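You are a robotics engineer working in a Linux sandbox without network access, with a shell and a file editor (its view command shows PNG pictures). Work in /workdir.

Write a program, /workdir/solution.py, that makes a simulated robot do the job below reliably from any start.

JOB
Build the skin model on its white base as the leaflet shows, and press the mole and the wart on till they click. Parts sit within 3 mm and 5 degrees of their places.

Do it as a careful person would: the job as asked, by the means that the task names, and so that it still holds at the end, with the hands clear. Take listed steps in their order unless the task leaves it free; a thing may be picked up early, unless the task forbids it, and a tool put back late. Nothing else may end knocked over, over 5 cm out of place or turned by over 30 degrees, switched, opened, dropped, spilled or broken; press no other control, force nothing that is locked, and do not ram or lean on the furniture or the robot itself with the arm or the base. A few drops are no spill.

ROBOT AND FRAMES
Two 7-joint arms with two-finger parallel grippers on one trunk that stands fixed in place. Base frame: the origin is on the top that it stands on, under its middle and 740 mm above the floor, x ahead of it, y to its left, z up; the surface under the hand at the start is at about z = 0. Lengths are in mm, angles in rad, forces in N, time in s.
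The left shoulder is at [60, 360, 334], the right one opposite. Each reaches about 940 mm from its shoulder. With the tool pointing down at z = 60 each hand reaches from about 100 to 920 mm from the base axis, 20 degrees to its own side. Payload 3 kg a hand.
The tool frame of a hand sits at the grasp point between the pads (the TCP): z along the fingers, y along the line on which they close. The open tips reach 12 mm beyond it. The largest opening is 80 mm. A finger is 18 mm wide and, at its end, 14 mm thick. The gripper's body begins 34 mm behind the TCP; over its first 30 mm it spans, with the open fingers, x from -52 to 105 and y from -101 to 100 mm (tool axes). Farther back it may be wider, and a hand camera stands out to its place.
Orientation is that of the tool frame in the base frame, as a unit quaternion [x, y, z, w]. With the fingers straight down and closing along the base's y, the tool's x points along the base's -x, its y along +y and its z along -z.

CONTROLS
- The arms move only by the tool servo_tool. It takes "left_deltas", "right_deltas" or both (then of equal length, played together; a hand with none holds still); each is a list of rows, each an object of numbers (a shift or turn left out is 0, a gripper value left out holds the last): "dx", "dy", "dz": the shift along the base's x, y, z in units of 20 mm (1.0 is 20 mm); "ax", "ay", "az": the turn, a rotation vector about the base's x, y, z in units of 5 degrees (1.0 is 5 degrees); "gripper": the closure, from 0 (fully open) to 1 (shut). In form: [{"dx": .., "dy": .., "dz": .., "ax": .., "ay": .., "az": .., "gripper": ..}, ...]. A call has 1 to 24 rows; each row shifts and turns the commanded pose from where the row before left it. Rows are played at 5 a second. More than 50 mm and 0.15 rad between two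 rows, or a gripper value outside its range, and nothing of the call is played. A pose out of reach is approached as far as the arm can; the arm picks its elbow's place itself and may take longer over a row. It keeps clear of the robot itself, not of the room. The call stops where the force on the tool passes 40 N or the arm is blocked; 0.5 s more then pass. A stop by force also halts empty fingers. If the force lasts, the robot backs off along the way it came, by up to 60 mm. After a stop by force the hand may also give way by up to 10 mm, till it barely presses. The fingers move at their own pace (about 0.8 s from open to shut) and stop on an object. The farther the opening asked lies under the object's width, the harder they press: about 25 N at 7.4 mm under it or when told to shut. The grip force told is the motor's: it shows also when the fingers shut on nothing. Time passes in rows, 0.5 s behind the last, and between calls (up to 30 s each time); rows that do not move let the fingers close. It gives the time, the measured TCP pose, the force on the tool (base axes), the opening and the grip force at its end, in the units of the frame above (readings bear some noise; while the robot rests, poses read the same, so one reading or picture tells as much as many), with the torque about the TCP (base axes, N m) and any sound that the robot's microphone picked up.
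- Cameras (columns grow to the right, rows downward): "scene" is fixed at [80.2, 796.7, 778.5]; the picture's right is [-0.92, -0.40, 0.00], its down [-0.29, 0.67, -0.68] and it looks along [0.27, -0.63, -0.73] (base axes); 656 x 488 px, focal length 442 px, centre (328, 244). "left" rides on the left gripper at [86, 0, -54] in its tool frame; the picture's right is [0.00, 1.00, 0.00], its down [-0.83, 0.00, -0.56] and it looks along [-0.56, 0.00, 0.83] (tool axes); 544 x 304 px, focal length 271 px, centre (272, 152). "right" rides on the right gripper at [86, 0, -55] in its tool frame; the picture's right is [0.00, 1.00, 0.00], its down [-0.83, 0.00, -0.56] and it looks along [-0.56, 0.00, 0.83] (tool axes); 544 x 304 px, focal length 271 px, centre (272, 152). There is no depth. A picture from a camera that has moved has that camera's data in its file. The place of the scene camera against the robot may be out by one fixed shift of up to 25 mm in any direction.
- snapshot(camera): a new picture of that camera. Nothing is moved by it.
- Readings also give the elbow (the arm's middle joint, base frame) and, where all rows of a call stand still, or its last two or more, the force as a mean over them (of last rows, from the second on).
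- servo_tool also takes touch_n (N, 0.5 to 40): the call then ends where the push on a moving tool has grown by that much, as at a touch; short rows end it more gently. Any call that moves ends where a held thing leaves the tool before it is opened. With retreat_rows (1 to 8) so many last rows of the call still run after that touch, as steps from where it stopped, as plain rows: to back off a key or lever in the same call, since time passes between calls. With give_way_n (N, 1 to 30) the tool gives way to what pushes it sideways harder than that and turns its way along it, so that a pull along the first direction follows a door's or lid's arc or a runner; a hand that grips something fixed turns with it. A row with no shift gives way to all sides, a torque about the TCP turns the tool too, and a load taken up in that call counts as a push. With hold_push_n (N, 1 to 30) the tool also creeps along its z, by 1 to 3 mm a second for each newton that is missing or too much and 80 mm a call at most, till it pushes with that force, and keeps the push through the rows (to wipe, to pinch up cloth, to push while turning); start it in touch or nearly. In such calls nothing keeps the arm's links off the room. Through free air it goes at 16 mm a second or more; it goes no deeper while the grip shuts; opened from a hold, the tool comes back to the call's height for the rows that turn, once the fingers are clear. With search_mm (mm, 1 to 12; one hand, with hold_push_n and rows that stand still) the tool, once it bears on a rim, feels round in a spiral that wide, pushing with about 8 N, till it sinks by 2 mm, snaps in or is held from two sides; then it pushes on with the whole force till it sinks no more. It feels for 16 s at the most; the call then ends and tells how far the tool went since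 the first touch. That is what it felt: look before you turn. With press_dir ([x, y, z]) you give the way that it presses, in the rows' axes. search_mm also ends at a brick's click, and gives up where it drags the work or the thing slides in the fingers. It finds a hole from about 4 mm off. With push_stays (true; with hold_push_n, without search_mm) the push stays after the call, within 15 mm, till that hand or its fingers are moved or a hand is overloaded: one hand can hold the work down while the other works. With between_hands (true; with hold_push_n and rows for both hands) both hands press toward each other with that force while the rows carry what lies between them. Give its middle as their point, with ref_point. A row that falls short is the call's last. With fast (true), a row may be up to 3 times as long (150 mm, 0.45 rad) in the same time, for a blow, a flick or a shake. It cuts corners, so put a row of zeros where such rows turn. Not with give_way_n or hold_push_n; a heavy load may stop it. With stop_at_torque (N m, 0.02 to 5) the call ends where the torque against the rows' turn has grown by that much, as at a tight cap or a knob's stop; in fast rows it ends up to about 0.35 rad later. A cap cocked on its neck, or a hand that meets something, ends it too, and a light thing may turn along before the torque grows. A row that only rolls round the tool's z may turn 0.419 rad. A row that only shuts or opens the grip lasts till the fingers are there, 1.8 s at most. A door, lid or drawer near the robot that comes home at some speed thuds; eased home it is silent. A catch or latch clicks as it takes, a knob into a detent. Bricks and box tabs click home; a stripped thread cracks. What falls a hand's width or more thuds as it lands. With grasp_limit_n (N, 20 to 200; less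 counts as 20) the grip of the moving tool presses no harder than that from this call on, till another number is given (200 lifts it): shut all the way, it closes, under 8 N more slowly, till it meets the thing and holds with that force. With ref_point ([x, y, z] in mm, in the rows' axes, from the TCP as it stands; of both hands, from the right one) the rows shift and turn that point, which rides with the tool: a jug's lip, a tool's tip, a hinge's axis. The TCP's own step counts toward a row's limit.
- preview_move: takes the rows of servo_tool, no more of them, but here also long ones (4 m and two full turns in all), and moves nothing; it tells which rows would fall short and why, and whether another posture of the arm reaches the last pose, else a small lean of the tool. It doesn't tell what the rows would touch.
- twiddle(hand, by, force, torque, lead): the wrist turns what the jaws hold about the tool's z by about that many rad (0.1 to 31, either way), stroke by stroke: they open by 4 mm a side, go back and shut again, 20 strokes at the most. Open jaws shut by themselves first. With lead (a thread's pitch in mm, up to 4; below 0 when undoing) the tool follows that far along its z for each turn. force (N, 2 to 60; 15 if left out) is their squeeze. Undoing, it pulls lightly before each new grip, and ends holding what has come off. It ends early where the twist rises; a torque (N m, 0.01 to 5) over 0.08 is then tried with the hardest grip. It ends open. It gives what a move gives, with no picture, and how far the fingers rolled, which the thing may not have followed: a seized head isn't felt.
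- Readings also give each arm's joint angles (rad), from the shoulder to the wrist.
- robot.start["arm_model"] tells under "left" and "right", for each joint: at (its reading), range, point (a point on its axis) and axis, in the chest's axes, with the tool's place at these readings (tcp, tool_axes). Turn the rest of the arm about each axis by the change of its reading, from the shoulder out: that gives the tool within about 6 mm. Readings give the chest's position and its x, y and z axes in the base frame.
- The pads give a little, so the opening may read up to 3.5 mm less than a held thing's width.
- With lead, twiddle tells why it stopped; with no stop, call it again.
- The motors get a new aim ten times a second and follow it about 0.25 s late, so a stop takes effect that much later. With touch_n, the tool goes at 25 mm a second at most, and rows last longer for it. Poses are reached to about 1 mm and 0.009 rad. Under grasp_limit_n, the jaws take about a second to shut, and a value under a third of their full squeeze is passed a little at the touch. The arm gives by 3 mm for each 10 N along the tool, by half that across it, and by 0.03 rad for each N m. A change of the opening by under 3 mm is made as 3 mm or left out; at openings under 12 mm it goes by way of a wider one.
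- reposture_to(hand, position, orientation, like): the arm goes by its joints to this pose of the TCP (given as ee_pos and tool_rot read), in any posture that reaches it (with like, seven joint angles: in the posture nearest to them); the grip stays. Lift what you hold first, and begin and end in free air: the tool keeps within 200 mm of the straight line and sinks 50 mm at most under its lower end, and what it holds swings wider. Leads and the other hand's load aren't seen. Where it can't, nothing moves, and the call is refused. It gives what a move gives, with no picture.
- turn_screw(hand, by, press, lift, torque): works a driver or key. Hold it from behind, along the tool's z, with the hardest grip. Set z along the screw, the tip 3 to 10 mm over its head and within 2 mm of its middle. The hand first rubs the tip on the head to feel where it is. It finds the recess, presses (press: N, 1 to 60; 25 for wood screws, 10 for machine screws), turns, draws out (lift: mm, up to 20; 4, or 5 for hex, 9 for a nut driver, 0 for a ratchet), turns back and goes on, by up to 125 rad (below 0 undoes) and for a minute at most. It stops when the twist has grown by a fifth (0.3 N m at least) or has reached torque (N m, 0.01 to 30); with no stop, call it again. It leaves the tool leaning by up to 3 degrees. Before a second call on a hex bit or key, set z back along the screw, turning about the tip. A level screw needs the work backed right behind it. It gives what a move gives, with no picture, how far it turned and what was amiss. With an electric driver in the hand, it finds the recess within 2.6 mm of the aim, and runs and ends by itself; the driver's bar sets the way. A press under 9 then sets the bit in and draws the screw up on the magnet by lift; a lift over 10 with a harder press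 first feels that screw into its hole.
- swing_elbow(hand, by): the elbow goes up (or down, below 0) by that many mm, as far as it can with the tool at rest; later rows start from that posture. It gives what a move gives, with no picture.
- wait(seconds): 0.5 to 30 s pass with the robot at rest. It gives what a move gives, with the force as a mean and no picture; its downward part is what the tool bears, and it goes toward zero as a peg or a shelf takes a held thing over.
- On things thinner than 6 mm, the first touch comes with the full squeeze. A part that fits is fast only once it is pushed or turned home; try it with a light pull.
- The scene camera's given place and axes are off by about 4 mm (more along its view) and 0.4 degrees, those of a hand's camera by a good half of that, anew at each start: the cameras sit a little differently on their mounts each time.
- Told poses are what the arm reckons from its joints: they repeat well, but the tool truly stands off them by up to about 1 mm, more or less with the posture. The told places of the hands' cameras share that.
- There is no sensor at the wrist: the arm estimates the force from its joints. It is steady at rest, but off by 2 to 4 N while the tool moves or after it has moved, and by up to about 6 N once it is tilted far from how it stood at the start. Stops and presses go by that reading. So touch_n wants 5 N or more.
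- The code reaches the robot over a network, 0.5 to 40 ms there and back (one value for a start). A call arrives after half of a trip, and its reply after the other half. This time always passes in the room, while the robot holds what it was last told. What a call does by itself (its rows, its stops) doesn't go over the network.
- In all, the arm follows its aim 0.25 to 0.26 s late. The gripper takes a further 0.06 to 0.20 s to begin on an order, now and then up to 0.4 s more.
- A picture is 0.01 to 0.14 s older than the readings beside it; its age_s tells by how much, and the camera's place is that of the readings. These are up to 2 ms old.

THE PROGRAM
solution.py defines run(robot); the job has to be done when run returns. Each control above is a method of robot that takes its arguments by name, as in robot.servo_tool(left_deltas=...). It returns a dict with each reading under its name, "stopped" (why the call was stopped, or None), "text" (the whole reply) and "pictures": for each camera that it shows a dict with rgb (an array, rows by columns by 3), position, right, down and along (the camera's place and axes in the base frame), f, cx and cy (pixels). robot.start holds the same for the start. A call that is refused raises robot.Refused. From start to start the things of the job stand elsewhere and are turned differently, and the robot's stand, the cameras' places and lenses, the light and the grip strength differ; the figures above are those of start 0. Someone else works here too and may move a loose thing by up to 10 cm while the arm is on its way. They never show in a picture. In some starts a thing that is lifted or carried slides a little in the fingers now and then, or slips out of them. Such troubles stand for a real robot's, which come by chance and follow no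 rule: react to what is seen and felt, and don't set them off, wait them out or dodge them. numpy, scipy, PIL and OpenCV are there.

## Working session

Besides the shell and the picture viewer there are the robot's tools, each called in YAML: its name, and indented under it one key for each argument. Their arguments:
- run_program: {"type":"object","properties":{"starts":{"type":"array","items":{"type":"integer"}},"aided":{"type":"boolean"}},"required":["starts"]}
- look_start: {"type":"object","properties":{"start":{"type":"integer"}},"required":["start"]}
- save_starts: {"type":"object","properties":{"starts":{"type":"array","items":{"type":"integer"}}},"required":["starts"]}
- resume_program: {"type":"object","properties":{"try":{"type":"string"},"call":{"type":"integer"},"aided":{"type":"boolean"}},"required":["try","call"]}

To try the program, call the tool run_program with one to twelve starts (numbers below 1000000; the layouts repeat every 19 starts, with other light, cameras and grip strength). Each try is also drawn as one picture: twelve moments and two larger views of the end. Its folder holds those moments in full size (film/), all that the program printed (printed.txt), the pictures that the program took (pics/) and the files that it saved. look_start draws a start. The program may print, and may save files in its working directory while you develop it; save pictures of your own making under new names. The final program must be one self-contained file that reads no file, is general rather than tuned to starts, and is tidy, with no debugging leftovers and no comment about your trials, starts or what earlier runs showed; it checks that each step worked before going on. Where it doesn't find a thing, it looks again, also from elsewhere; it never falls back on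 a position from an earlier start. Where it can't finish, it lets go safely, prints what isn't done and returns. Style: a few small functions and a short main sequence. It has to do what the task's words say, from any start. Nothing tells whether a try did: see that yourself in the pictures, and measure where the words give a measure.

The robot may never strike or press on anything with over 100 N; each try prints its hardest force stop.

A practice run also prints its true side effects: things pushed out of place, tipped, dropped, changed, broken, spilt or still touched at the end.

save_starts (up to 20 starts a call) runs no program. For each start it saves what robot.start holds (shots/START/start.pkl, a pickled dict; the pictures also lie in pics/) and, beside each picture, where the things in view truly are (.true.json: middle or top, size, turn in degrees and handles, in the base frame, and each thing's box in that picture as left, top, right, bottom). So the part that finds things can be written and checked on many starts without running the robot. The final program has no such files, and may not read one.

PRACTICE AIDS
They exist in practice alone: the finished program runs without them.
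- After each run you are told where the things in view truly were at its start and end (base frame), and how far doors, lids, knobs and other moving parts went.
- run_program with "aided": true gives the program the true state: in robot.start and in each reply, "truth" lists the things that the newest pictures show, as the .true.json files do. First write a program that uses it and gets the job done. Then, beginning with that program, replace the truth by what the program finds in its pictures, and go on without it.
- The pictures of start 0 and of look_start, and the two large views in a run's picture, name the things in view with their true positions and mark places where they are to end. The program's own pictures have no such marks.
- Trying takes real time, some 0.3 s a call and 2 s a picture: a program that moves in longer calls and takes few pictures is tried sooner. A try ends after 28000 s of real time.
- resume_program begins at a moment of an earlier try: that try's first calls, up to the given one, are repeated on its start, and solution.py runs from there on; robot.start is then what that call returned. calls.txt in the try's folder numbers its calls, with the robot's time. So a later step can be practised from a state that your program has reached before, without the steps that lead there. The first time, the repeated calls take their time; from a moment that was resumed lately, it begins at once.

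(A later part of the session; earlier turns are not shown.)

```bash
cd /workdir && cat dev/brief.sh && wc -l src/*.py && cat src/i_job.py
```

```text
#!/bin/bash
# brief.sh run [pattern]: the main lines of a run's log
grep -vE "survey|gauge|  confirm|  hold|TROUBLE in (put|pick|locate)|  lower True|stop sink|DONE|heard .*snap" /workdir/runs/$1/dbg.txt | grep -E "${2:-.}" | sed -E 's/ +/ /g; s/\[ /[/g; s/ \]/]/g; s/\.([] ])/\1/g; s/-0([] ])/0\1/g; s/ c[0-9]+ / /; s/^ ?[0-9]+ //' | cut -c1-${3:-135} | awk '{k=$2 $3 $4 $5; if(k!=p2||k!~/TROUBLE|inspect/||n<2)print; n=(k==p2)?n+1:0; p2=p1; p1=k}'
  125 src/a_geo.py
  150 src/b_parts.py
   93 src/c_arm.py
  231 src/d_move.py
  183 src/e_see.py
  132 src/f_plan.py
  150 src/g_find.py
  113 src/h_track.py
  185 src/i_job.py
 1362 total


# ---------------------------------------------------------------- handling the parts

NUDGES = ((0, 0), (0, 0), (1.5, 0), (-1.5, 0), (0, 1.5), (0, -1.5), (2, 2), (-2, -2), (2, -2), (-2, 2))


def grasp(way, part):
    arm, grip, before = way.arm, way.grip, inv(way.arm.pose) @ part.pose
    arm.fingers(0)
    if not 2.5 < arm.reading('finger_gap') < grip.width + 3:
        arm.fingers(grip.width + way.spread)
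        raise Trouble(f'the fingers missed the {part.name}')
    arm.hold = arm.first_hold = frame((before - inv(grip.pose))[:3, 3] * (1, 0, 1)) @ inv(grip.pose)
    arm.load, part.pose = part, None
    arm.first_seen = seen_hold(arm.look(), part, arm.hold, SLIDING)


def pick(way, part):
    arm, rise = way.arm, headroom(way.arm.cell, part, part.pose)
    arm.fingers(way.grip.width + way.spread)
    arm.travel(way.start)
    part.pose = confirm(arm, part)
    height = (part.pose @ way.grip.pose)[2, 3]
    try:
        arm.go(raised(part.pose @ way.grip.pose, rise))
        part.pose = confirm(arm, part)
        arm.settle(raised(part.pose @ way.grip.pose, rise))
        if not (arm.sink(height + 8, 3) and arm.sink(height, 1.5)):
            raise Trouble(f'something is in the way to the {part.name}')
        confirm(arm, part)
        arm.way_back = way._replace(target=part.pose, end=way.start, drop=0, final=False)
        grasp(way, part)
    finally:
        arm.leave(height + rise)


def lower(arm, seat, top, beyond):
    """Feels its way down from top to a little beyond the seat; tells whether it got there."""
    for height, pace in (max(top - 12, seat + 4), 1), (seat + 4, 2.5), (seat - beyond, 0.5):
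        if not arm.sink(height, pace):
            break
    return arm.pose[2, 3] < seat + 3.5


def bear_down(arm, force, depth):
    """Goes down by single mm till it clicks, or till the force or the depth is reached."""
    for _ in range(depth):
        if not arm.cell.clicked and arm.reading('force')[2] < force:
            arm.check(arm.shift(-Z, pace=0.5))


def press(arm):
    """Presses down till it clicks, as hard as a push fit may take, and eases off again."""
    bear_down(arm, 31, 14)
    arm.check(arm.shift(0.3 * max(0, arm.reading('force')[2]) * Z, pace=2))


def press_with_tips(arm, cap):
    apex = apply(cap.pose, cap.shape[:, 0])[:, 2].max() * Z + cap.pose[:3, 3] * (1, 1, 0)
    tool = touching(arm.pose, apex)
    arm.rise(tool[2, 3] + 8)
    arm.fingers(0)
    arm.settle(raised(tool, 8))
    arm.sink(tool[2, 3] - 3, 0.5, 8)
    press(arm)
    arm.rise(tool[2, 3] + 8)


def insert(way, part):
    """Brings the held part down to its target, a little to one side where it catches."""
    arm, drop, rise = way.arm, way.drop, headroom(way.arm.cell, part, way.target)
    for x, y in NUDGES:
        arm.go(raised(way.target, rise) @ inv(arm.hold) @ frame(-25 * Z))
        check_hold(arm)
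        tool = frame((x, y, 0)) @ way.target @ inv(arm.hold)
        arm.settle(raised(tool, rise))
        if lower(arm, tool[2, 3] + drop, tool[2, 3] + rise, -2 if way.final and part.clicks else 1.5 * (not drop)) or not way.final and is_flat(part, way.target):
            return tool[2, 3] + rise
        arm.rise(tool[2, 3] + rise)
    arm.leave(0)
    raise Trouble(f'the {part.name} does not go in')


def put(way, part):
    arm, cell = way.arm, way.arm.cell
    part.goal = way.target if way.final else None
    arm.travel(way.end)
    cell.clicked = False
    top = insert(way, part)
    if way.final and part.clicks:
        press(arm)
    arm.fingers(way.grip.width + TO_LEAVE)
    arm.load, part.pose, part.upset = None, way.target, part.upset and not way.final
    if way.final and part.clicks and not cell.clicked:
        arm.rise(top)
        press_with_tips(arm, part)
    arm.leave(top)


def drag(cell, part):
    """Draws a part that no grip reaches into the open, with the shut fingers on top of it."""
    arm, posture, tool, shift = choose_drag(cell, part)
    cell.clicked = False
    arm.fingers(0)
    arm.travel(posture)
    arm.settle(raised(tool, 25))
    arm.sink(tool[2, 3] + 3, 1.5)
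    bear_down(arm, 9, 9)
    start, part.upset = arm.pose, True
    arm.shift(shift, pace=4, touch_n=18)
    part.pose = frame(change(start, arm.pose)[0] * (1, 1, 0)) @ part.pose
    arm.leave(tool[2, 3] + 25)


def let_go(arm):
    """Frees the hand: takes what it still holds back to where it came from, or else sets it down gently."""
    part = arm.load
    if part:
        arm.fingers(0)
    if part and arm.reading('finger_gap') > 2.5:
        try:
            return put(arm.way_back, part)
        except Trouble:
            height = arm.pose[2, 3]
            if arm.reading('finger_gap') > 2.5:
                arm.sink(0, 1.5)
                arm.fingers(arm.way_back.grip.width + TO_LEAVE)
                arm.leave(height)
    if part:
        arm.load, part.near, part.upset = None, arm.pose[:3, 3] * (1, 1, 0), True
        arm.rise(150)


def in_place(part, slack):
    """Whether the part was seen at its goal. The angles are known less well than the place, and are given some slack."""
    if part.goal is None or part.clicks:
        return False
    shift, turn = change(part.goal, part.pose)
    if part.axis is not None:
        turn = np.degrees(np.cross(part.goal[:3, :3] @ part.axis, part.pose[:3, :3] @ part.axis))
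    return norm(shift[:2]) < 3 and shift[2] < 3 and norm(turn[:2]) < 5 + slack and (abs(turn[2]) < 3.5 + slack or part.foot is None and abs(turn[2]) < 10)


def install(cell, part):
    """Looks where the part is and moves it on, till it is seen in its place."""
    for attempt in range(14):
        try:
            locate(cell, part)
            if in_place(part, 0.5 + attempt / 10):
                return
            way = choose(cell, part)
            if way is None or way.cost > 15 and attempt % 2:
                drag(cell, part)
                continue
            pick(way, part)
            put(way, part)
            if way.final and part.clicks and cell.clicked:
                return
        except Trouble as trouble:
            for arm in cell.arms:
                arm.setbacks += [arm.pose] * ('left the tool' not in str(trouble))
                let_go(arm)
            if isinstance(trouble, Lost):
                raise
            print(f'Once more, as {trouble}.')
    raise Trouble(f'the {part.name} could not be put in its place')


def run(robot):
    cell = Cell(robot)
    to_do = list(cell.parts)
    try:
        survey(cell)
        for storey in cell.storeys:
            for part in storey:
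                install(cell, part)
                to_do.remove(part)
            for part in storey[:-1]:
                if not part.clicks:
                    install(cell, part)
        for arm in cell.arms:
            arm.park()
    except Trouble as trouble:
        print(f"Stopped, as {trouble}. Not done: {', '.join(part.name for part in to_do) or 'the last check'}.")
```

```bash
cd /workdir && cat src/a_geo.py src/b_parts.py
```

```text
"""Builds the skin model on its base: layers, vessels, blocks, hairs, mole and wart.

Lengths are in mm and angles in degrees, joint angles in rad. Poses are 4 x 4 matrices.
A part's frame has x to the right as seen from the label, y to the back and z up.
"""
from collections import namedtuple
from contextlib import suppress
from dataclasses import dataclass
from itertools import product

import cv2
import numpy as np
from numpy.linalg import inv, norm
from scipy.sparse.csgraph import dijkstra
from scipy.spatial.transform import Rotation

X, Y, Z = np.eye(3)
UPRIGHT, DOWN = np.eye(4), np.diag([-1.0, 1, -1, 1])


class Trouble(Exception):
    """A step did not go as it should."""


class Lost(Trouble):
    """A part is nowhere to be seen."""


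# ---------------------------------------------------------------- poses and shapes

def frame(at=(0, 0, 0), turn=(0, 0, 0)):
    pose = np.eye(4)
    pose[:3, :3] = cv2.Rodrigues(np.radians(np.array(turn, float)))[0]
    pose[:3, 3] = at
    return pose


def aimed(at, heading, tilt=0):
    """A tool pose that points down, leaning by tilt, with its camera on the side opposite the heading."""
    return frame(at, heading * Z) @ frame(turn=tilt * Y) @ DOWN


def touching(tool, point):
    """The tool pose, shifted so that the lowest edge of the shut fingers lies on the point."""
    return frame(point - apply(tool, np.array([[-9 * np.clip(10 * tool[2, 0], -1, 1), 0, 12]]))[0]) @ tool


def raised(pose, by):
    return frame(by * Z) @ pose


def apply(pose, points):
    return points @ pose[..., :3, :3].swapaxes(-1, -2) + pose[..., None, :3, 3]


def change(start, end):
    """The shift and the rotation vector that lead from one pose to another."""
    turn = Rotation.from_matrix(end[:3, :3] @ start[:3, :3].T)
    return end[:3, 3] - start[:3, 3], turn.as_rotvec(degrees=True)


def unit(vectors):
    return vectors / np.maximum(norm(vectors, axis=-1, keepdims=True), 1e-9)


def grid(*axes):
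    return np.array(list(product(*axes)), float)


def balls(radius, *axes):
    centres = grid(*axes)
    return np.c_[centres, np.full(len(centres), radius)]


def dots(points):
    return np.pad(points, ((0, 0), (0, 1)))


def solid(low, high, pose=UPRIGHT):
    """A box, as the pose of its middle and its half size."""
    low, high = np.array(low, float), np.array(high, float)
    return pose @ frame((low + high) / 2), (high - low) / 2


def line(*corners, faces=(Z, Z)):
    """Samples of an edge. Each holds a point, the edge's direction and the normals of the two faces that meet there."""
    corners, rows = np.array(corners, float), []
    for start, end in zip(corners, corners[1:]):
        count = min(60, 1 + int(norm(end - start) / 1.5))
        rows += [(start + (end - start) * (i + 0.5) / count, unit(end - start), *faces) for i in range(count)]
    return np.array(rows)


def moved(pose, edges):
    return edges @ pose[:3, :3].T + np.outer([1, 0, 0, 0], pose[:3, 3])


def box(at, half):
    """Samples of a box's edges and faces. Those of a face have no direction."""
    rows = []
    for a, b, c in (X, Y, Z), (Y, Z, X), (Z, X, Y):
        rows += [line((i * b + j * c - a) * half, (i * b + j * c + a) * half, faces=(i * b, j * c)) for i, j in grid((-1, 1), (-1, 1))]
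        steps = [np.linspace(-0.7, 0.7, 2 + int(half @ axis / 10)) for axis in (b, c)]
        rows.append([((i * a + j * b + k * c) * half, 0 * a, i * a, i * a) for i, j, k in grid((-1, 1), *steps)])
    return moved(at, np.vstack(rows))


def ring(at, radius, face=Z, wall=False):
    """The edge of a hole in a face, or with wall the edge of a round body."""
    spokes = np.array([frame(turn=angle * Z)[:3, 0] for angle in range(0, 360, 12)])
    return np.array([(at + radius * spoke, np.cross(Z, spoke), face, spoke if wall else face) for spoke in spokes])


def tube(*spine):
    """Samples of a round body through rows of x, z and radius."""
    spine, rows = np.array(spine, float), []
    for start, end in zip(spine, spine[1:]):
        run, rise, widening = end - start
        count, lean = 1 + int(norm(end - start) / 2), frame(turn=np.degrees(np.arctan2(run, rise)) * Y)
        for x, z, radius in start + np.outer(np.arange(count) + 0.5, end - start) / count:
            points, _, _, spokes = ring(0, radius, wall=True).swapaxes(0, 1)
            normals = unit(spokes * np.hypot(run, rise) - widening * Z)
            rows.append(moved(frame((x, 0, z)) @ lean, np.stack([points, 0 * points, normals, normals], 1)))
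    ends = [ring(0, spine[0, 2], -Z, True), ring(0, spine[-1, 2], Z, True)]
    return np.vstack([*rows, moved(frame((spine[0, 0], 0, spine[0, 1])), ends[0]), moved(frame((spine[-1, 0], 0, spine[-1, 1])) @ lean, ends[1])])


# ---------------------------------------------------------------- the things

Grip = namedtuple('Grip', 'pose width cost drop kind')  # drop: how far above its place the part is let go, as the fingers can't follow it
TILTS = (0, 12, -12, 24, -23, 35, -33, 45)
FACES = (0 * X, 90 * Y, -90 * Y, 90 * X, -90 * X, 180 * X)


@dataclass(eq=False)
class Thing:
    name: str
    colours: str
    solids: list  # boxes that bound it
    shape: np.ndarray
    marks: np.ndarray = None  # inner edges, which tell its front from its back
    grips: list = ()
    place: np.ndarray = None  # its pose on the base
    travel: float = 20  # from how far above its place it goes straight down
    lift: float = 25
    stances: tuple = (0 * Z,)  # the ways it can rest on the table, the best first; given as turns, kept as poses
    turning: list = ()  # grips by which it can be turned from one stance to another
    seats: tuple = ()  # the places for it on the parts rest
    axis: np.ndarray = None  # it looks the same at any turn about this
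    relief: np.ndarray = None  # points of another colour that stand out from its front
    foot: 'Thing' = None  # the lower end of a slender part, which shows how it sits in the fingers
    clicks: bool = False  # it has to be pressed on till it clicks
    pose: np.ndarray = None  # where it stands; None while it is held or missing
    near: np.ndarray = None  # the point where it was last known to be
    goal: np.ndarray = None  # the pose on the model to which it was last carried
    upset: bool = False  # it has fallen, so it may lie anyhow

    def __post_init__(self):
        self.hull = np.vstack([apply(at, grid(*[np.linspace(-h, h, 2 + min(9, int(h // 9))) for h in half])) for at, half in self.solids])
        points = np.vstack([self.hull, self.shape[:, 0]])
        self.stances = [raised(frame(turn=turn), -apply(frame(turn=turn), points)[:, 2].min()) for turn in self.stances]


def grips(points, headings, width, cost=0, tilts=TILTS, drop=0):
    return [(aimed(at, heading, tilt), width, cost + abs(tilt) / 15 + rank / 4, drop)
            for rank, at in enumerate(points) for heading in headings for tilt in tilts]


def edge_grips(low, high, turns):
    """Grips that slant over the edges of a box: over both top edges that lie along y, after each of these turns.

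    A long box is taken 20 mm off its middle, where the dermis has a wall between its pockets.
    """
    centre, holds = np.add(low, high) / 2, []
    for turn in (frame(centre, turn) for turn in turns):
        size = np.abs(np.subtract(high, low) @ turn[:3, :3])
        x, _, z = size / 2 - np.minimum(size - 18, np.maximum(8, size / 2 - 20))
        for side, flip, tilt in grid((1, -1), (0, 180), (0, 15, 27, 33, 38, 45, 52, 57, 63, 75, 90)):
            at = side * x * min(1, tilt / 27 + size[0] // 100), 0, z * min(1, (90 - tilt) / 27)
            holds.append((turn @ aimed(at, 0, side * tilt) @ frame(turn=flip * Z), size[1], 2 + abs(tilt - 45) / 30, 0))
    return holds


def alike(holds, turns=((UPRIGHT, 0),)):
    """The grips, repeated by each of the part's symmetries. Grips of one kind hold it alike."""
    return [Grip(turn @ pose, width, cost + extra, drop, pose.tobytes()) for pose, width, cost, drop in holds for turn, extra in turns]


def hole(at, radius, height):
    return np.vstack([ring((*at, height), radius), ring((*at, 0), radius, -Z)])


def layer(name, colour, level, height, features, xs, zs):
    body = solid((-80, -25, 0), (80, 25, height))
    marks = np.vstack([hole((x, 10), 3.5, height) for x in (-68, 68)] + features)
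    holds = [hold for x in xs for hold in grips([(x, 0, z) for z in zs], (0, 180), 50, (x / 20) ** 2)]
    return Thing(name, colour, [body], box(*body), marks, alike(holds), frame((0, 8, level)), 123 - level, stances=FACES,
                 turning=alike(edge_grips((-80, -25, 0), (80, 25, height), (0 * X, 180 * X, 90 * X, -90 * X))))


def vessel(name, colour, x):
    holds = grips([(0, 0, 7), (0, 0, 10)], [0], 50, tilts=[0], drop=7)
    holds += grips([(0, y, 9) for y in (0, 10, -10, 19, -19)], [90], 14, 3, drop=8)
    turns = [(frame(turn=flip * Z) @ frame(turn=roll * Y), abs(roll) / 15) for flip in (0, 180) for roll in TILTS]
    edges = moved(frame(turn=90 * X), tube((0, -25, 7), (0, 25, 7)))
    return Thing(name, colour, [solid((-6, -25, -6), (6, 25, 6))], edges, None, alike(holds, turns), frame((x, 8, 48)), 19,
                 seats=[frame((-66, 0, 20)), frame((-21, 0, 20))], axis=Y)


def block(name, colour, x, relief, marks=None):
    holds = grips([(0, 0, 35), (0, 0, 38)], (90, -90), 28.6, drop=13) + grips([(0, 0, 24)], (90, -90), 28.6, 1, drop=13)
    holds += grips([(0, -1.5, 22)], (0, 180), 19.5, 2, drop=13)
    body, turns = solid((-14.3, -8.25, 0), (14.3, 8.25, 34)), (0 * X, 180 * X, 90 * Z, 180 * unit(X + Y), 90 * X, -90 * X)
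    return Thing(name, colour, [body, solid((-8, -11.5, 3), (8, -8, 33))], box(*body), marks, alike(holds), frame((x, -3.85, 58)), 41,
                 stances=FACES, turning=alike(edge_grips((-14.3, -11.5, 0), (14.3, 8.25, 34), turns)), relief=np.insert(relief, 1, -10.2, 1))


def pinches(sides, tilts, zs):
    """Grips with the very tips on a hair that lies on one of its sides."""
    return [(frame(z * Z, 90 * side * X) @ aimed((0, 0, 10.4 + abs(tilt) / 7 - tilt ** 2 / 700), 90 * side, tilt) @ frame(turn=flip * Z), 7, 4 + abs(tilt) / 20, 10)
            for side, flip, tilt, z in grid(sides, (0, 180), tilts, zs)]


def hair(name, x):
    solids = [solid((-3.5, -3.2, 0), (4.5, 3.2, 70)), solid((-2, -3.2, 70), (10, 3.2, 84)), solid((4, -3, 84), (16.5, 3, 96))]
    edges = tube((0, 0, 0.9), (0, 4.5, 3.15), (0, 59, 3), (1.05, 69, 2.9), (2.95, 76, 2.8), (6, 83, 2.55), (9.7, 89, 2.3), (14.25, 94.8, 2.1))
    holds = grips([(4, 0, 77), (1, 0, 71), (0, 0, 66)], (0, 180), 7) + grips([(0, 0, 48)], range(0, 360, 20), 32, 1, (45, 55), drop=10)
    holds += pinches((1, -1), (0, 12, 24, 35), (38, 46, 54))
    turning = alike(pinches([1], (0, 25, -25, 45, -45), range(6, 67, 10)), [(frame(turn=roll * Z), 0) for roll in range(0, 360, 20)])
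    stances = Rotation.from_euler('zx', grid((0, 180, 45, 90, 135), [90]), degrees=True).as_rotvec(degrees=True)
    return Thing(name, 'brown black', solids, edges, None, alike(holds), frame((x, -3.85, 65)), 48, lift=48,
                 stances=stances, turning=turning, seats=[frame((32, 0, 8)), frame((76, 0, 8))],
                 foot=Thing('foot', 'brown black', solids, edges[edges[:, 0, 2] < 15]))


def cap(name, colour, x):
    dome = [(0, 9.5 + 6.8 * np.sin(angle), 10.8 * np.cos(angle)) for angle in np.linspace(0, 1.4, 7)]
    holds = grips([(0, 0, 14), (0, 0, 17), (0, 0, 20)], [0], 22) + grips([(4, 0, 18)], [0], 22, 1, [55])
    turns = [(frame(turn=yaw * Z), 0) for yaw in range(0, 360, 15)]
    shape = np.vstack([tube((0, 0, 10.8), *dome)[:-30], ring(0, 7, -Z) * [[1], [0], [1], [1]]])
    return Thing(name, colour, [solid((-9, -9, 0), (9, 9, 16))], shape, ring(0, 3.3, -Z), alike(holds, turns),
                 frame((x, 18, 107)), 17, stances=(0 * Y, 90 * Y, 180 * Y), axis=Z, clicks=True,
                 turning=alike(edge_grips((-11, -11, 0), (11, 11, 16), (0 * Y, 180 * Y)), turns))


def the_storeys():
    """The parts in the leaflet's order, storey by storey. The follicles sit a little to the right, which keeps the hairs more upright."""
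    grooves = [line((x, -25, 30), (x, 25, 30)) for x in (-27.5, -12.5, 12.5, 27.5)]
    pockets = [line((x - 14.9, -20.6, 44), (x - 14.9, -3.1, 44), (x + 14.9, -3.1, 44), (x + 14.9, -20.6, 44)) for x in (-40, 0, 40)]
    pores = [hole((-40, -12), 4.3, 14), hole((40, -12), 4.3, 14), ring((0, -12, 14), 2)]
    follicle = np.vstack([grid((-6.5, 0, 6.5), (23, 26, 29)), grid((-2, 2), (6, 9, 12))]), ring(34 * Z, 4)
    gland = np.vstack([grid([0], (28, 30, 32)), grid((-4.5, 0, 4.5), (7, 9, 11, 13))])
    return [[layer('fat', 'yellow', 18, 30, grooves, (0, 8, -8, 20, -20, 36, -36, 60, -60), (26, 30))],
            [vessel('artery', 'red', -20), vessel('vein', 'blue', 20)],
            [layer('dermis', 'pink', 48, 44, pockets, (20, -20, 62, -62), (34, 42))],
            [block('left follicle', 'purple', -39.7, *follicle), block('gland', 'teal', 0, gland), block('right follicle', 'purple', 40.3, *follicle)],
            [layer('skin', 'orange beige', 92, 14, pores, (0, 20, -20, 40, -40, 60, -60), (14.5, 17.5, 20))],
            [hair('left hair', -40), hair('right hair', 40), cap('mole', 'brown', -68), cap('wart', 'beige', 68)]]


def the_fixtures():
    posts = [solid((x - 3, 15, 18), (x + 3, 21, 115)) for x in (-68, 68)]
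    rods = np.vstack([moved(frame((x, 18, 0)), tube((0, 20, 3), (0, 110, 3))[:-60]) for x in (-68, 68)])
    label = line((-50, -40.8, 18), (50, -40.8, 18), (50, -29.3, 18), (-50, -29.3, 18), (-50, -40.8, 18))
    tray, stand = solid((-85, -30, 0), (85, 30, 4)), solid((15, -12, 4), (85, 12, 32))
    cradles = [solid((x - 10, y - 3, 4), (x + 10, y + 3, 17)) for x, y in grid((-66, -21), (-19, 19))]
    slope = frame((0, -96, 0), 63 * X)
    sheet = box(*solid((-210, 0, -2), (210, 297, 0), slope))
    return [Thing('leaflet', 'white', [solid((-215, -5, -8), (215, 300, 5), slope), solid((-215, -20, 0), (215, 100, 150))],
                  sheet[(sheet[:, 0, 2] < 130)]),
            Thing('tub', 'teal', [solid((-45, -45, 0), (45, 45, 142))], tube((0, 122, 41), (0, 140, 41)), axis=Z),
            Thing('base', 'white', [solid((-105, -50, 0), (105, 50, 18))] + posts,
                  box(*solid((-104.6, -49.6, 0.4), (104.6, 49.6, 17.6))), np.vstack([rods, label])),
            Thing('rest', 'white', [tray, stand] + cradles, box(*tray), box(*stand)),
            Thing('wall', None, [solid((x, -1500, z), (1000, 1500, 1500)) for x, z in ((780, 0), (680, 510), (590, 600))], sheet[:0], pose=UPRIGHT)]
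```

```bash
cd /workdir && cat src/c_arm.py src/d_move.py
```

```text
# ---------------------------------------------------------------- the arms

PALM = np.vstack([balls(12, (-10, 0, 10), np.linspace(-91, 91, 13), [-46]), balls(25, [0], np.linspace(-80, 80, 7), [-75]),
                  balls(12, (-40, -28), (-8, 8), (-56, -72)), balls(7, [44], [0], [-90]), balls(7, [56], [0], [-86]),
                  balls(7, [68], [0], [-79]), balls(20, [93], [0], [-68]), balls(50, [0], [0], (-135, -170, -205, -245))])
MAST = np.vstack([balls(50, [0], [0], (20, 55)), balls(17, (30, 47, 64), (-10, 10), [88]),
                  [(10 - 0.13 * z, 0, z, 32) for z in range(100, 900, 25)]])
STAND = np.vstack([balls(99, [0], [0], range(20, 150, 25)), balls(84, [0], [0], range(180, 340, 30)), balls(85, [-80], (-45, 45), [10])])


def hand_balls(gap):
    y = gap / 2 + 7
    return np.vstack([PALM, balls(7, (-3, 3), (-y, y), (5, -3, -11)), balls(11, [0], (-y - 5, y + 5), (-20, -30))])


def placed(poses, spheres):
    spheres = np.broadcast_to(spheres, (len(poses), *spheres.shape[-2:]))
    return np.concatenate([apply(poses, spheres[..., :3]), spheres[..., 3:]], 2)


def gaps_between(first, second):
    """The least gap between two sets of balls, for each of a batch of postures."""
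    a, b = first[..., :3], second[..., :3]
    square = (a * a).sum(-1)[..., :, None] + (b * b).sum(-1)[..., None, :] - 2 * a @ b.swapaxes(-1, -2)
    return (np.sqrt(np.maximum(square, 0)) - first[..., :, None, 3] - second[..., None, :, 3]).min((-1, -2))


def gaps_to(thing, pose, spheres):
    """The least gap between a thing at this pose and a set of balls, for each of a batch."""
    outside = np.array([np.maximum(np.abs(apply(inv(pose @ at), spheres[..., :3])) - half, 0) for at, half in thing.solids])
    return (np.sqrt(np.einsum('snki,snki->snk', outside, outside)) - spheres[..., 3]).min((0, 2))


class Chain:
    """The kinematics of one arm, for batches of postures."""

    def __init__(self, start, side):
        model, chest = start['arm_model'][side], np.array(start['chest position'])
        self.zero, (self.low, self.high) = np.array(model['at']), np.array(model['range']).T + [[0.06], [-0.06]]
        self.high[5] = 2.2  # beyond this the hand folds onto the forearm
        self.points, self.axes = model['point'] + chest, np.array(model['axis'])
        self.tool = frame(model['tcp'] + chest, Rotation.from_matrix(np.array(model['tool_axes']).T).as_rotvec(degrees=True))
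        self.skews = np.cross(np.eye(3), self.axes[:, None] / norm(self.axes, axis=1)[:, None, None])
        self.stand, self.outward = STAND + [*self.points[0, :2], 0, 0], np.sign(self.points[0, 1])

    def forward(self, q):
        """The tool poses, and a point and the direction of each joint's axis."""
        pose = np.tile(np.eye(4), (len(q), 1, 1))
        points, axes = np.zeros((2, len(q), 7, 3))
        for i, (skew, angle) in enumerate(zip(self.skews, (q - self.zero).T[..., None, None])):
            turn = pose[:, :3, :3]
            points[:, i], axes[:, i] = turn @ self.points[i] + pose[:, :3, 3], turn @ self.axes[i]
            pose[:, :3, :3] = turn @ (np.eye(3) + np.sin(angle) * skew + (1 - np.cos(angle)) * skew @ skew)
            pose[:, :3, 3] = points[:, i] - pose[:, :3, :3] @ self.points[i]
        return pose @ self.tool, points, axes

    def inverse(self, targets, q, rounds=25):
        """The postures near q that bring the tool to the targets, and whether they do."""
        for _ in range(rounds):
            tool, points, axes = self.forward(q)
            error = np.c_[(targets - tool)[:, :3, 3] / 300, np.cross(tool[:, :3, :3], targets[:, :3, :3], axis=1).sum(2) / 2]
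            rates = np.concatenate([np.cross(axes, tool[:, None, :3, 3] - points) / 300, axes], 2)
            for _ in range(2):  # the second time without the joints that push against their ends
                step = (rates @ np.linalg.solve(rates.swapaxes(1, 2) @ rates + 1e-3 * np.eye(6), error[..., None]))[..., 0]
                rates[(q >= self.high) & (step > 0) | (q <= self.low) & (step < 0)] = 0
            q = np.clip(q + step / np.maximum(1, np.abs(step).max(1, keepdims=True) / 0.4), self.low, self.high)
        return q, (norm(error, axis=1) < 0.003) & (np.einsum('nij,nij->n', tool[:, :3, :3], targets[:, :3, :3]) > 2.9)

    def seeds(self, targets, swings):
        """Rough postures for the targets, with the elbow swung sideways."""
        x, y = (targets[:, :2, 3] - self.points[0, :2]).T
        q = np.tile([0, 0.3, 0, 2.3, 0, 0.6, 0], (len(targets), 1))
        q[:, 0], q[:, 2] = np.arctan2(y, x) * self.axes[0, 2] - swings, swings
        tool, _, axes = self.forward(q)
        roll = np.arctan2((np.cross(tool[:, :3, 1], targets[:, :3, 1]) * axes[:, 6]).sum(1), (tool * targets)[:, :3, 1].sum(1))
        middle = (self.low[6] + self.high[6]) / 2
        q[:, 6] = (roll - middle + np.pi) % (2 * np.pi) - np.pi + middle
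        return np.clip(q, self.low, self.high)

    def body(self, q, hand):
        """Balls round the shoulder, the upper arm with the forearm, and the wrist with the hand."""
        tool, points, axes = self.forward(q)

        def along(start, way, steps, radius):
            centres = start[:, None] + way[:, None] * np.array(steps)[:, None]
            return np.concatenate([centres, np.full((*centres.shape[:2], 1), radius)], 2)
        shoulder, upper, elbow, wrist = points[:, 1:5].swapaxes(0, 1)
        inward = -self.outward * axes[:, 5]
        links = [along(shoulder, upper - shoulder, (0.4, 0.7, 1), 66), along(elbow, axes[:, 3], (-50, 0, 50), 66),
                 along(elbow, wrist - elbow, (0.2, 0.4, 0.6), 72), along(wrist + 80 * inward, elbow - wrist, (0.12, 0.24, 0.36), 50)]
        return (along(shoulder, axes[:, 1], (-74, -25, 25, 74), 55), np.concatenate(links, 1),
                np.concatenate([along(wrist, inward, (0, 38, 76), 55), placed(tool, hand)], 1))

class Arm(Chain):
    """One arm: plans ways that keep clear of all that is known, and moves along them."""

    SWINGS = (0, 0.7, -0.7, 1.3, -1.3)
    parked = np.array([0.3, -0.7, 0, 1.6, 0, 1, 0])  # folded over its own shoulder, whose narrow side faces the table

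    def __init__(self, cell, side):
        super().__init__(cell.robot.start, side)
        self.cell, self.side = cell, side
        self.load = self.hold = None  # the thing in the fingers, and its pose in the tool frame
        self.first_hold = self.first_seen = None  # that pose when it was taken: as reckoned, and as the camera showed it
        self.way_back = None  # to where the load was taken from
        self.base = None  # the pose of the model's base, as this arm measures it
        self.lens = inv(self.pose) @ camera_pose(cell.now['pictures'][side])
        self.mount = UPRIGHT  # how the camera sits off its told pose
        self.setbacks = []  # tool poses at which a step went wrong

    def reading(self, name):
        return np.array(self.cell.now[f'{self.side}_{name}'])

    @property
    def joints(self):
        return self.reading('joint angles')

    @property
    def pose(self):
        return frame(self.reading('ee_pos'), Rotation.from_quat(self.reading('tool_rot')).as_rotvec(degrees=True))

    @property
    def other(self):
        return next(arm for arm in self.cell.arms if arm is not self)

    def outline(self):
        hand = hand_balls(self.reading('finger_gap'))
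        if self.load:
            hand = np.vstack([hand, dots(apply(self.hold, self.load.hull))])
        return hand

    def room(self, q, hand, other_q, elsewhere={}, floor=0):
        """The clearance of each posture, with the other arm at other_q."""
        shoulder, links, wrist = self.body(q, hand)
        fixed = np.concatenate(self.other.body(other_q[None], hand_balls(80)[::6]), 1)[0] + [0, 0, 0, 25]
        moving = np.concatenate([links, wrist], 1)
        return np.min([gaps_between(wrist, self.stand), gaps_between(wrist, shoulder) - 22, gaps_between(moving, np.vstack([self.other.stand, fixed])),
                       self.cell.room(moving, elsewhere), (wrist[..., 2] - wrist[..., 3]).min(1) - max(floor, self.cell.floor)], 0)

    def reach(self, lane, hands, elsewhere={}, need=1.5):
        """For each way through the poses of lane, the best posture at its last pose and its cost; inf where none is clear."""
        count = len(lane[0])
        which, hands = np.arange(count), np.broadcast_to(hands, (count, *hands.shape[-2:]))
        for poses in lane:
            which = which[self.cell.room(placed(poses[which], hands[which]), elsewhere) > need]
        swings = np.r_[self.SWINGS, np.full(self.cell.effort, np.nan)]
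        q, which = np.tile(swings, len(which)), np.repeat(which, len(swings))
        q, cost = self.seeds(lane[0][which], q), np.zeros(len(which))
        q = np.where(np.isnan(q[:, :1]), self.cell.random.uniform(self.low, self.high, q.shape), q)
        for poses in lane:
            q, good = self.inverse(poses[which], q, 20 + self.cell.effort if poses is lane[0] else 6)
            q, which, cost = q[good], which[good], cost[good]
            room = self.room(q, hands[which], self.other.parked, elsewhere)
            strain = np.maximum(0, 0.25 - np.minimum(q - self.low, self.high - q)).sum(1)
            cost = np.maximum(cost, 6 / np.clip(room, 1.5, 30) + 5 * strain + 0.5 * np.abs(q[:, 2]) + 0.3 * np.abs(q[:, 4]))
            q, which, cost = q[room > need], which[room > need], cost[room > need]
        cost = cost + 0.1 * np.abs(q - self.joints).sum(1)
        for setback in self.setbacks:
            cost += 3 * (norm((lane[-1][which] - setback) / [1, 1, 1, 200], axis=(1, 2)) < 0.8)
        best, costs, order = np.zeros((count, 7)), np.full(count, np.inf), np.argsort(-cost)
        best[which[order]], costs[which[order]] = q[order], cost[order]
        return best, costs

    def route(self, goal, attempt=0):
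        """Postures from here to the goal, with a clear straight line in joint space from each to the next.

        A load is carried low. Each further attempt allows a higher and a narrower way.
        """
        hand, ends = self.outline(), np.array([self.joints, goal])
        slack = self.room(ends, hand, self.other.joints, floor=30) - 2

        def clear(q):
            return self.room(q, hand, self.other.joints, floor=30) > np.minimum(20 - 2 * attempt, (slack + 80 * norm(q[:, None] - ends, axis=2)).min(1))
        line = np.linspace(*ends, 5)
        lifted = [self.inverse(raised(self.forward(line)[0], by), line, 8)[0] for by in (30, 70, 120, 220)]
        scatter = [self.cell.random.normal(lifted[1], spread) for spread in np.linspace(0.1, 0.55, 16)]
        nodes = np.clip(np.vstack([*lifted, *scatter]), self.low, self.high)
        heights = (self.forward(nodes)[0][:, 2, 3] - self.forward(ends)[0][:, 2, 3].max()) * bool(self.load)
        nodes = np.vstack([ends, nodes[clear(nodes) & (heights < 50 + 8 * attempt ** 2)]])
        lengths, checked = norm((nodes[:, None] - nodes) * [3, 3, 2, 2, 1, 1, 0.5], axis=2) + 0.3, set()
        for _ in range(300):
            before, path = dijkstra(lengths, indices=1, return_predecessors=True)[1], [0]
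            while path[-1] not in (1, -9999):
                path.append(before[path[-1]])
            if path[-1] != 1:
                break
            for a, b in zip(path, path[1:]):
                steps = 2 + int(norm((nodes[a] - nodes[b]) * [3, 3, 2, 2, 1, 1, 0.5]) / 0.07)
                if (a, b) not in checked and not clear(np.linspace(nodes[a], nodes[b], steps)).all():
                    lengths[a, b] = lengths[b, a] = 0
                    break
                checked.add((a, b))
            else:
                return nodes[path]
        if attempt == 7:
            self.setbacks.append(self.forward(goal[None])[0][0])
            raise Trouble(f'the {self.side} arm has no clear way')
        return self.route(goal, attempt + 1)

    def travel(self, goal):
        if goal is not self.parked:
            self.other.park()
        way = self.route(goal)
        for start, end in zip(way, way[1:]):
            stops = np.linspace(start, end, 2 + int(np.abs(end - start)[:6].max() / 0.7))
            for here, there in zip(stops, stops[1:]):
                self.swing(here, there)

    def swing(self, start, end):
        """Goes by the joints, or along the same tool poses where the robot refuses that."""
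        poses = self.forward(np.linspace(start, end, 24))[0]
        try:
            self.check(self.cell.call('reposture_to', hand=self.side, position=poses[-1, :3, 3].tolist(), like=end.tolist(),
                                      orientation=Rotation.from_matrix(poses[-1, :3, :3]).as_quat().tolist()))
        except self.cell.robot.Refused:
            for pose in poses[[5, 11, 17, 23]]:
                self.go(pose, 25)

    def check(self, reply):
        if reply['stopped']:
            raise Trouble(f"the {self.side} arm stopped: {reply['stopped']}")

    def servo(self, rows, **options):
        return self.cell.call('servo_tool', **{f'{self.side}_deltas': rows}, **options)

    def shift(self, by, turn=(0, 0, 0), pace=12, **options):
        """Moves in a straight line, by pace mm a row. Returns the last reply."""
        count = 1 + int(max(norm(by) / pace, norm(turn) / 4))
        row = dict(zip(('dx', 'dy', 'dz', 'ax', 'ay', 'az'), (np.r_[np.divide(by, 20), np.divide(turn, 5)] / count).tolist()))
        for done in range(0, count, 24):
            reply = self.servo([row] * min(24, count - done), **options)
            if reply['stopped']:
                break
        return reply

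    def go(self, target, pace=12):
        self.check(self.shift(*change(self.pose, target), pace))
        if norm(change(self.pose, target)[0]) > 6:
            raise Trouble(f'the {self.side} arm falls short')

    def settle(self, target):
        """Goes to the target as closely as the joints allow."""
        self.go(target)
        for _ in range(2):
            shift, turn = change(self.pose, target)
            if norm(shift[:2]) > 0.5 or norm(turn) > 0.4:
                self.check(self.shift(shift, turn))

    def sink(self, height, pace, touch=13):
        """Feels its way straight down to a height; tells whether nothing was in the way."""
        for _ in range(6):
            before = self.pose[2, 3]
            if before < height + 0.8 or not self.shift((height - before) * Z, pace=pace, touch_n=touch)['stopped']:
                return True
            if self.pose[2, 3] > before - 0.5:
                break
        return False

    def rise(self, height):
        if height > self.pose[2, 3] + 1:
            self.check(self.shift((height - self.pose[2, 3]) * Z, pace=4))

    def leave(self, height):
        """Goes straight up to a height and then back along the fingers."""
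        self.rise(height)
        self.check(self.shift(-55 * self.pose[:3, 2]))

    def fingers(self, gap):
        self.servo([{'gripper': float(np.clip(1 - gap / 80, 0, 1))}, {}])

    def look(self):
        return View(self, self.cell.call('snapshot', camera=self.side)['pictures'][self.side])

    def park(self):
        if np.abs(self.parked - self.joints).max() > 0.15:
            self.travel(self.parked)


class Cell:
    """The robot, its latest readings and all that is known of the table."""

    def __init__(self, robot):
        self.robot, self.now = robot, dict(robot.start)
        self.arms = [Arm(self, 'left'), Arm(self, 'right')]
        self.storeys = the_storeys()
        self.parts = sum(self.storeys, [])
        for part in self.parts:
            part.grips, part.turning = ([grip for grip in grips if gaps_to(part, inv(grip.pose), hand_balls(grip.width + 7)[None]) > 1.5]
                                        for grips in (part.grips, part.turning))
        self.things = {thing.name: thing for thing in self.parts + the_fixtures()}
        self.floor = 0  # the hands stay above this height while the table is not known
        self.effort = 0  # how many random postures are tried beside the usual ones
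        self.clicked = False
        self.random = np.random.default_rng(0)

    def room(self, spheres, elsewhere={}):
        """How far each batch of balls is from the table and all on it. elsewhere gives other poses for things, or None."""
        gaps = [(spheres[..., 2] - spheres[..., 3]).min(1), gaps_between(spheres, MAST)]
        for thing in self.things.values():
            pose = elsewhere.get(thing, thing.pose)
            gaps += [] if pose is None else [gaps_to(thing, pose, spheres)]
        return np.min(gaps, 0)

    def boxes(self, but=None):
        return [(thing.pose @ at, half) for thing in self.things.values() if thing.pose is not None and thing is not but for at, half in thing.solids]

    def call(self, control, **arguments):
        reply = getattr(self.robot, control)(**arguments)
        self.now.update(reply)
        heard = str(reply.get('heard'))
        self.clicked = 'pop' not in heard and (self.clicked or 'snap' in heard or 'click' in heard)
        return reply


def lane(poses, rise, drops=0):
    """The tool poses on the way out from grips: straight up, then back along the fingers."""
    low, top = poses + np.multiply.outer(drops, frame(Z) - UPRIGHT), raised(poses, rise)
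    return [low, (low + top) / 2, top, top @ frame(-55 * Z)]
```

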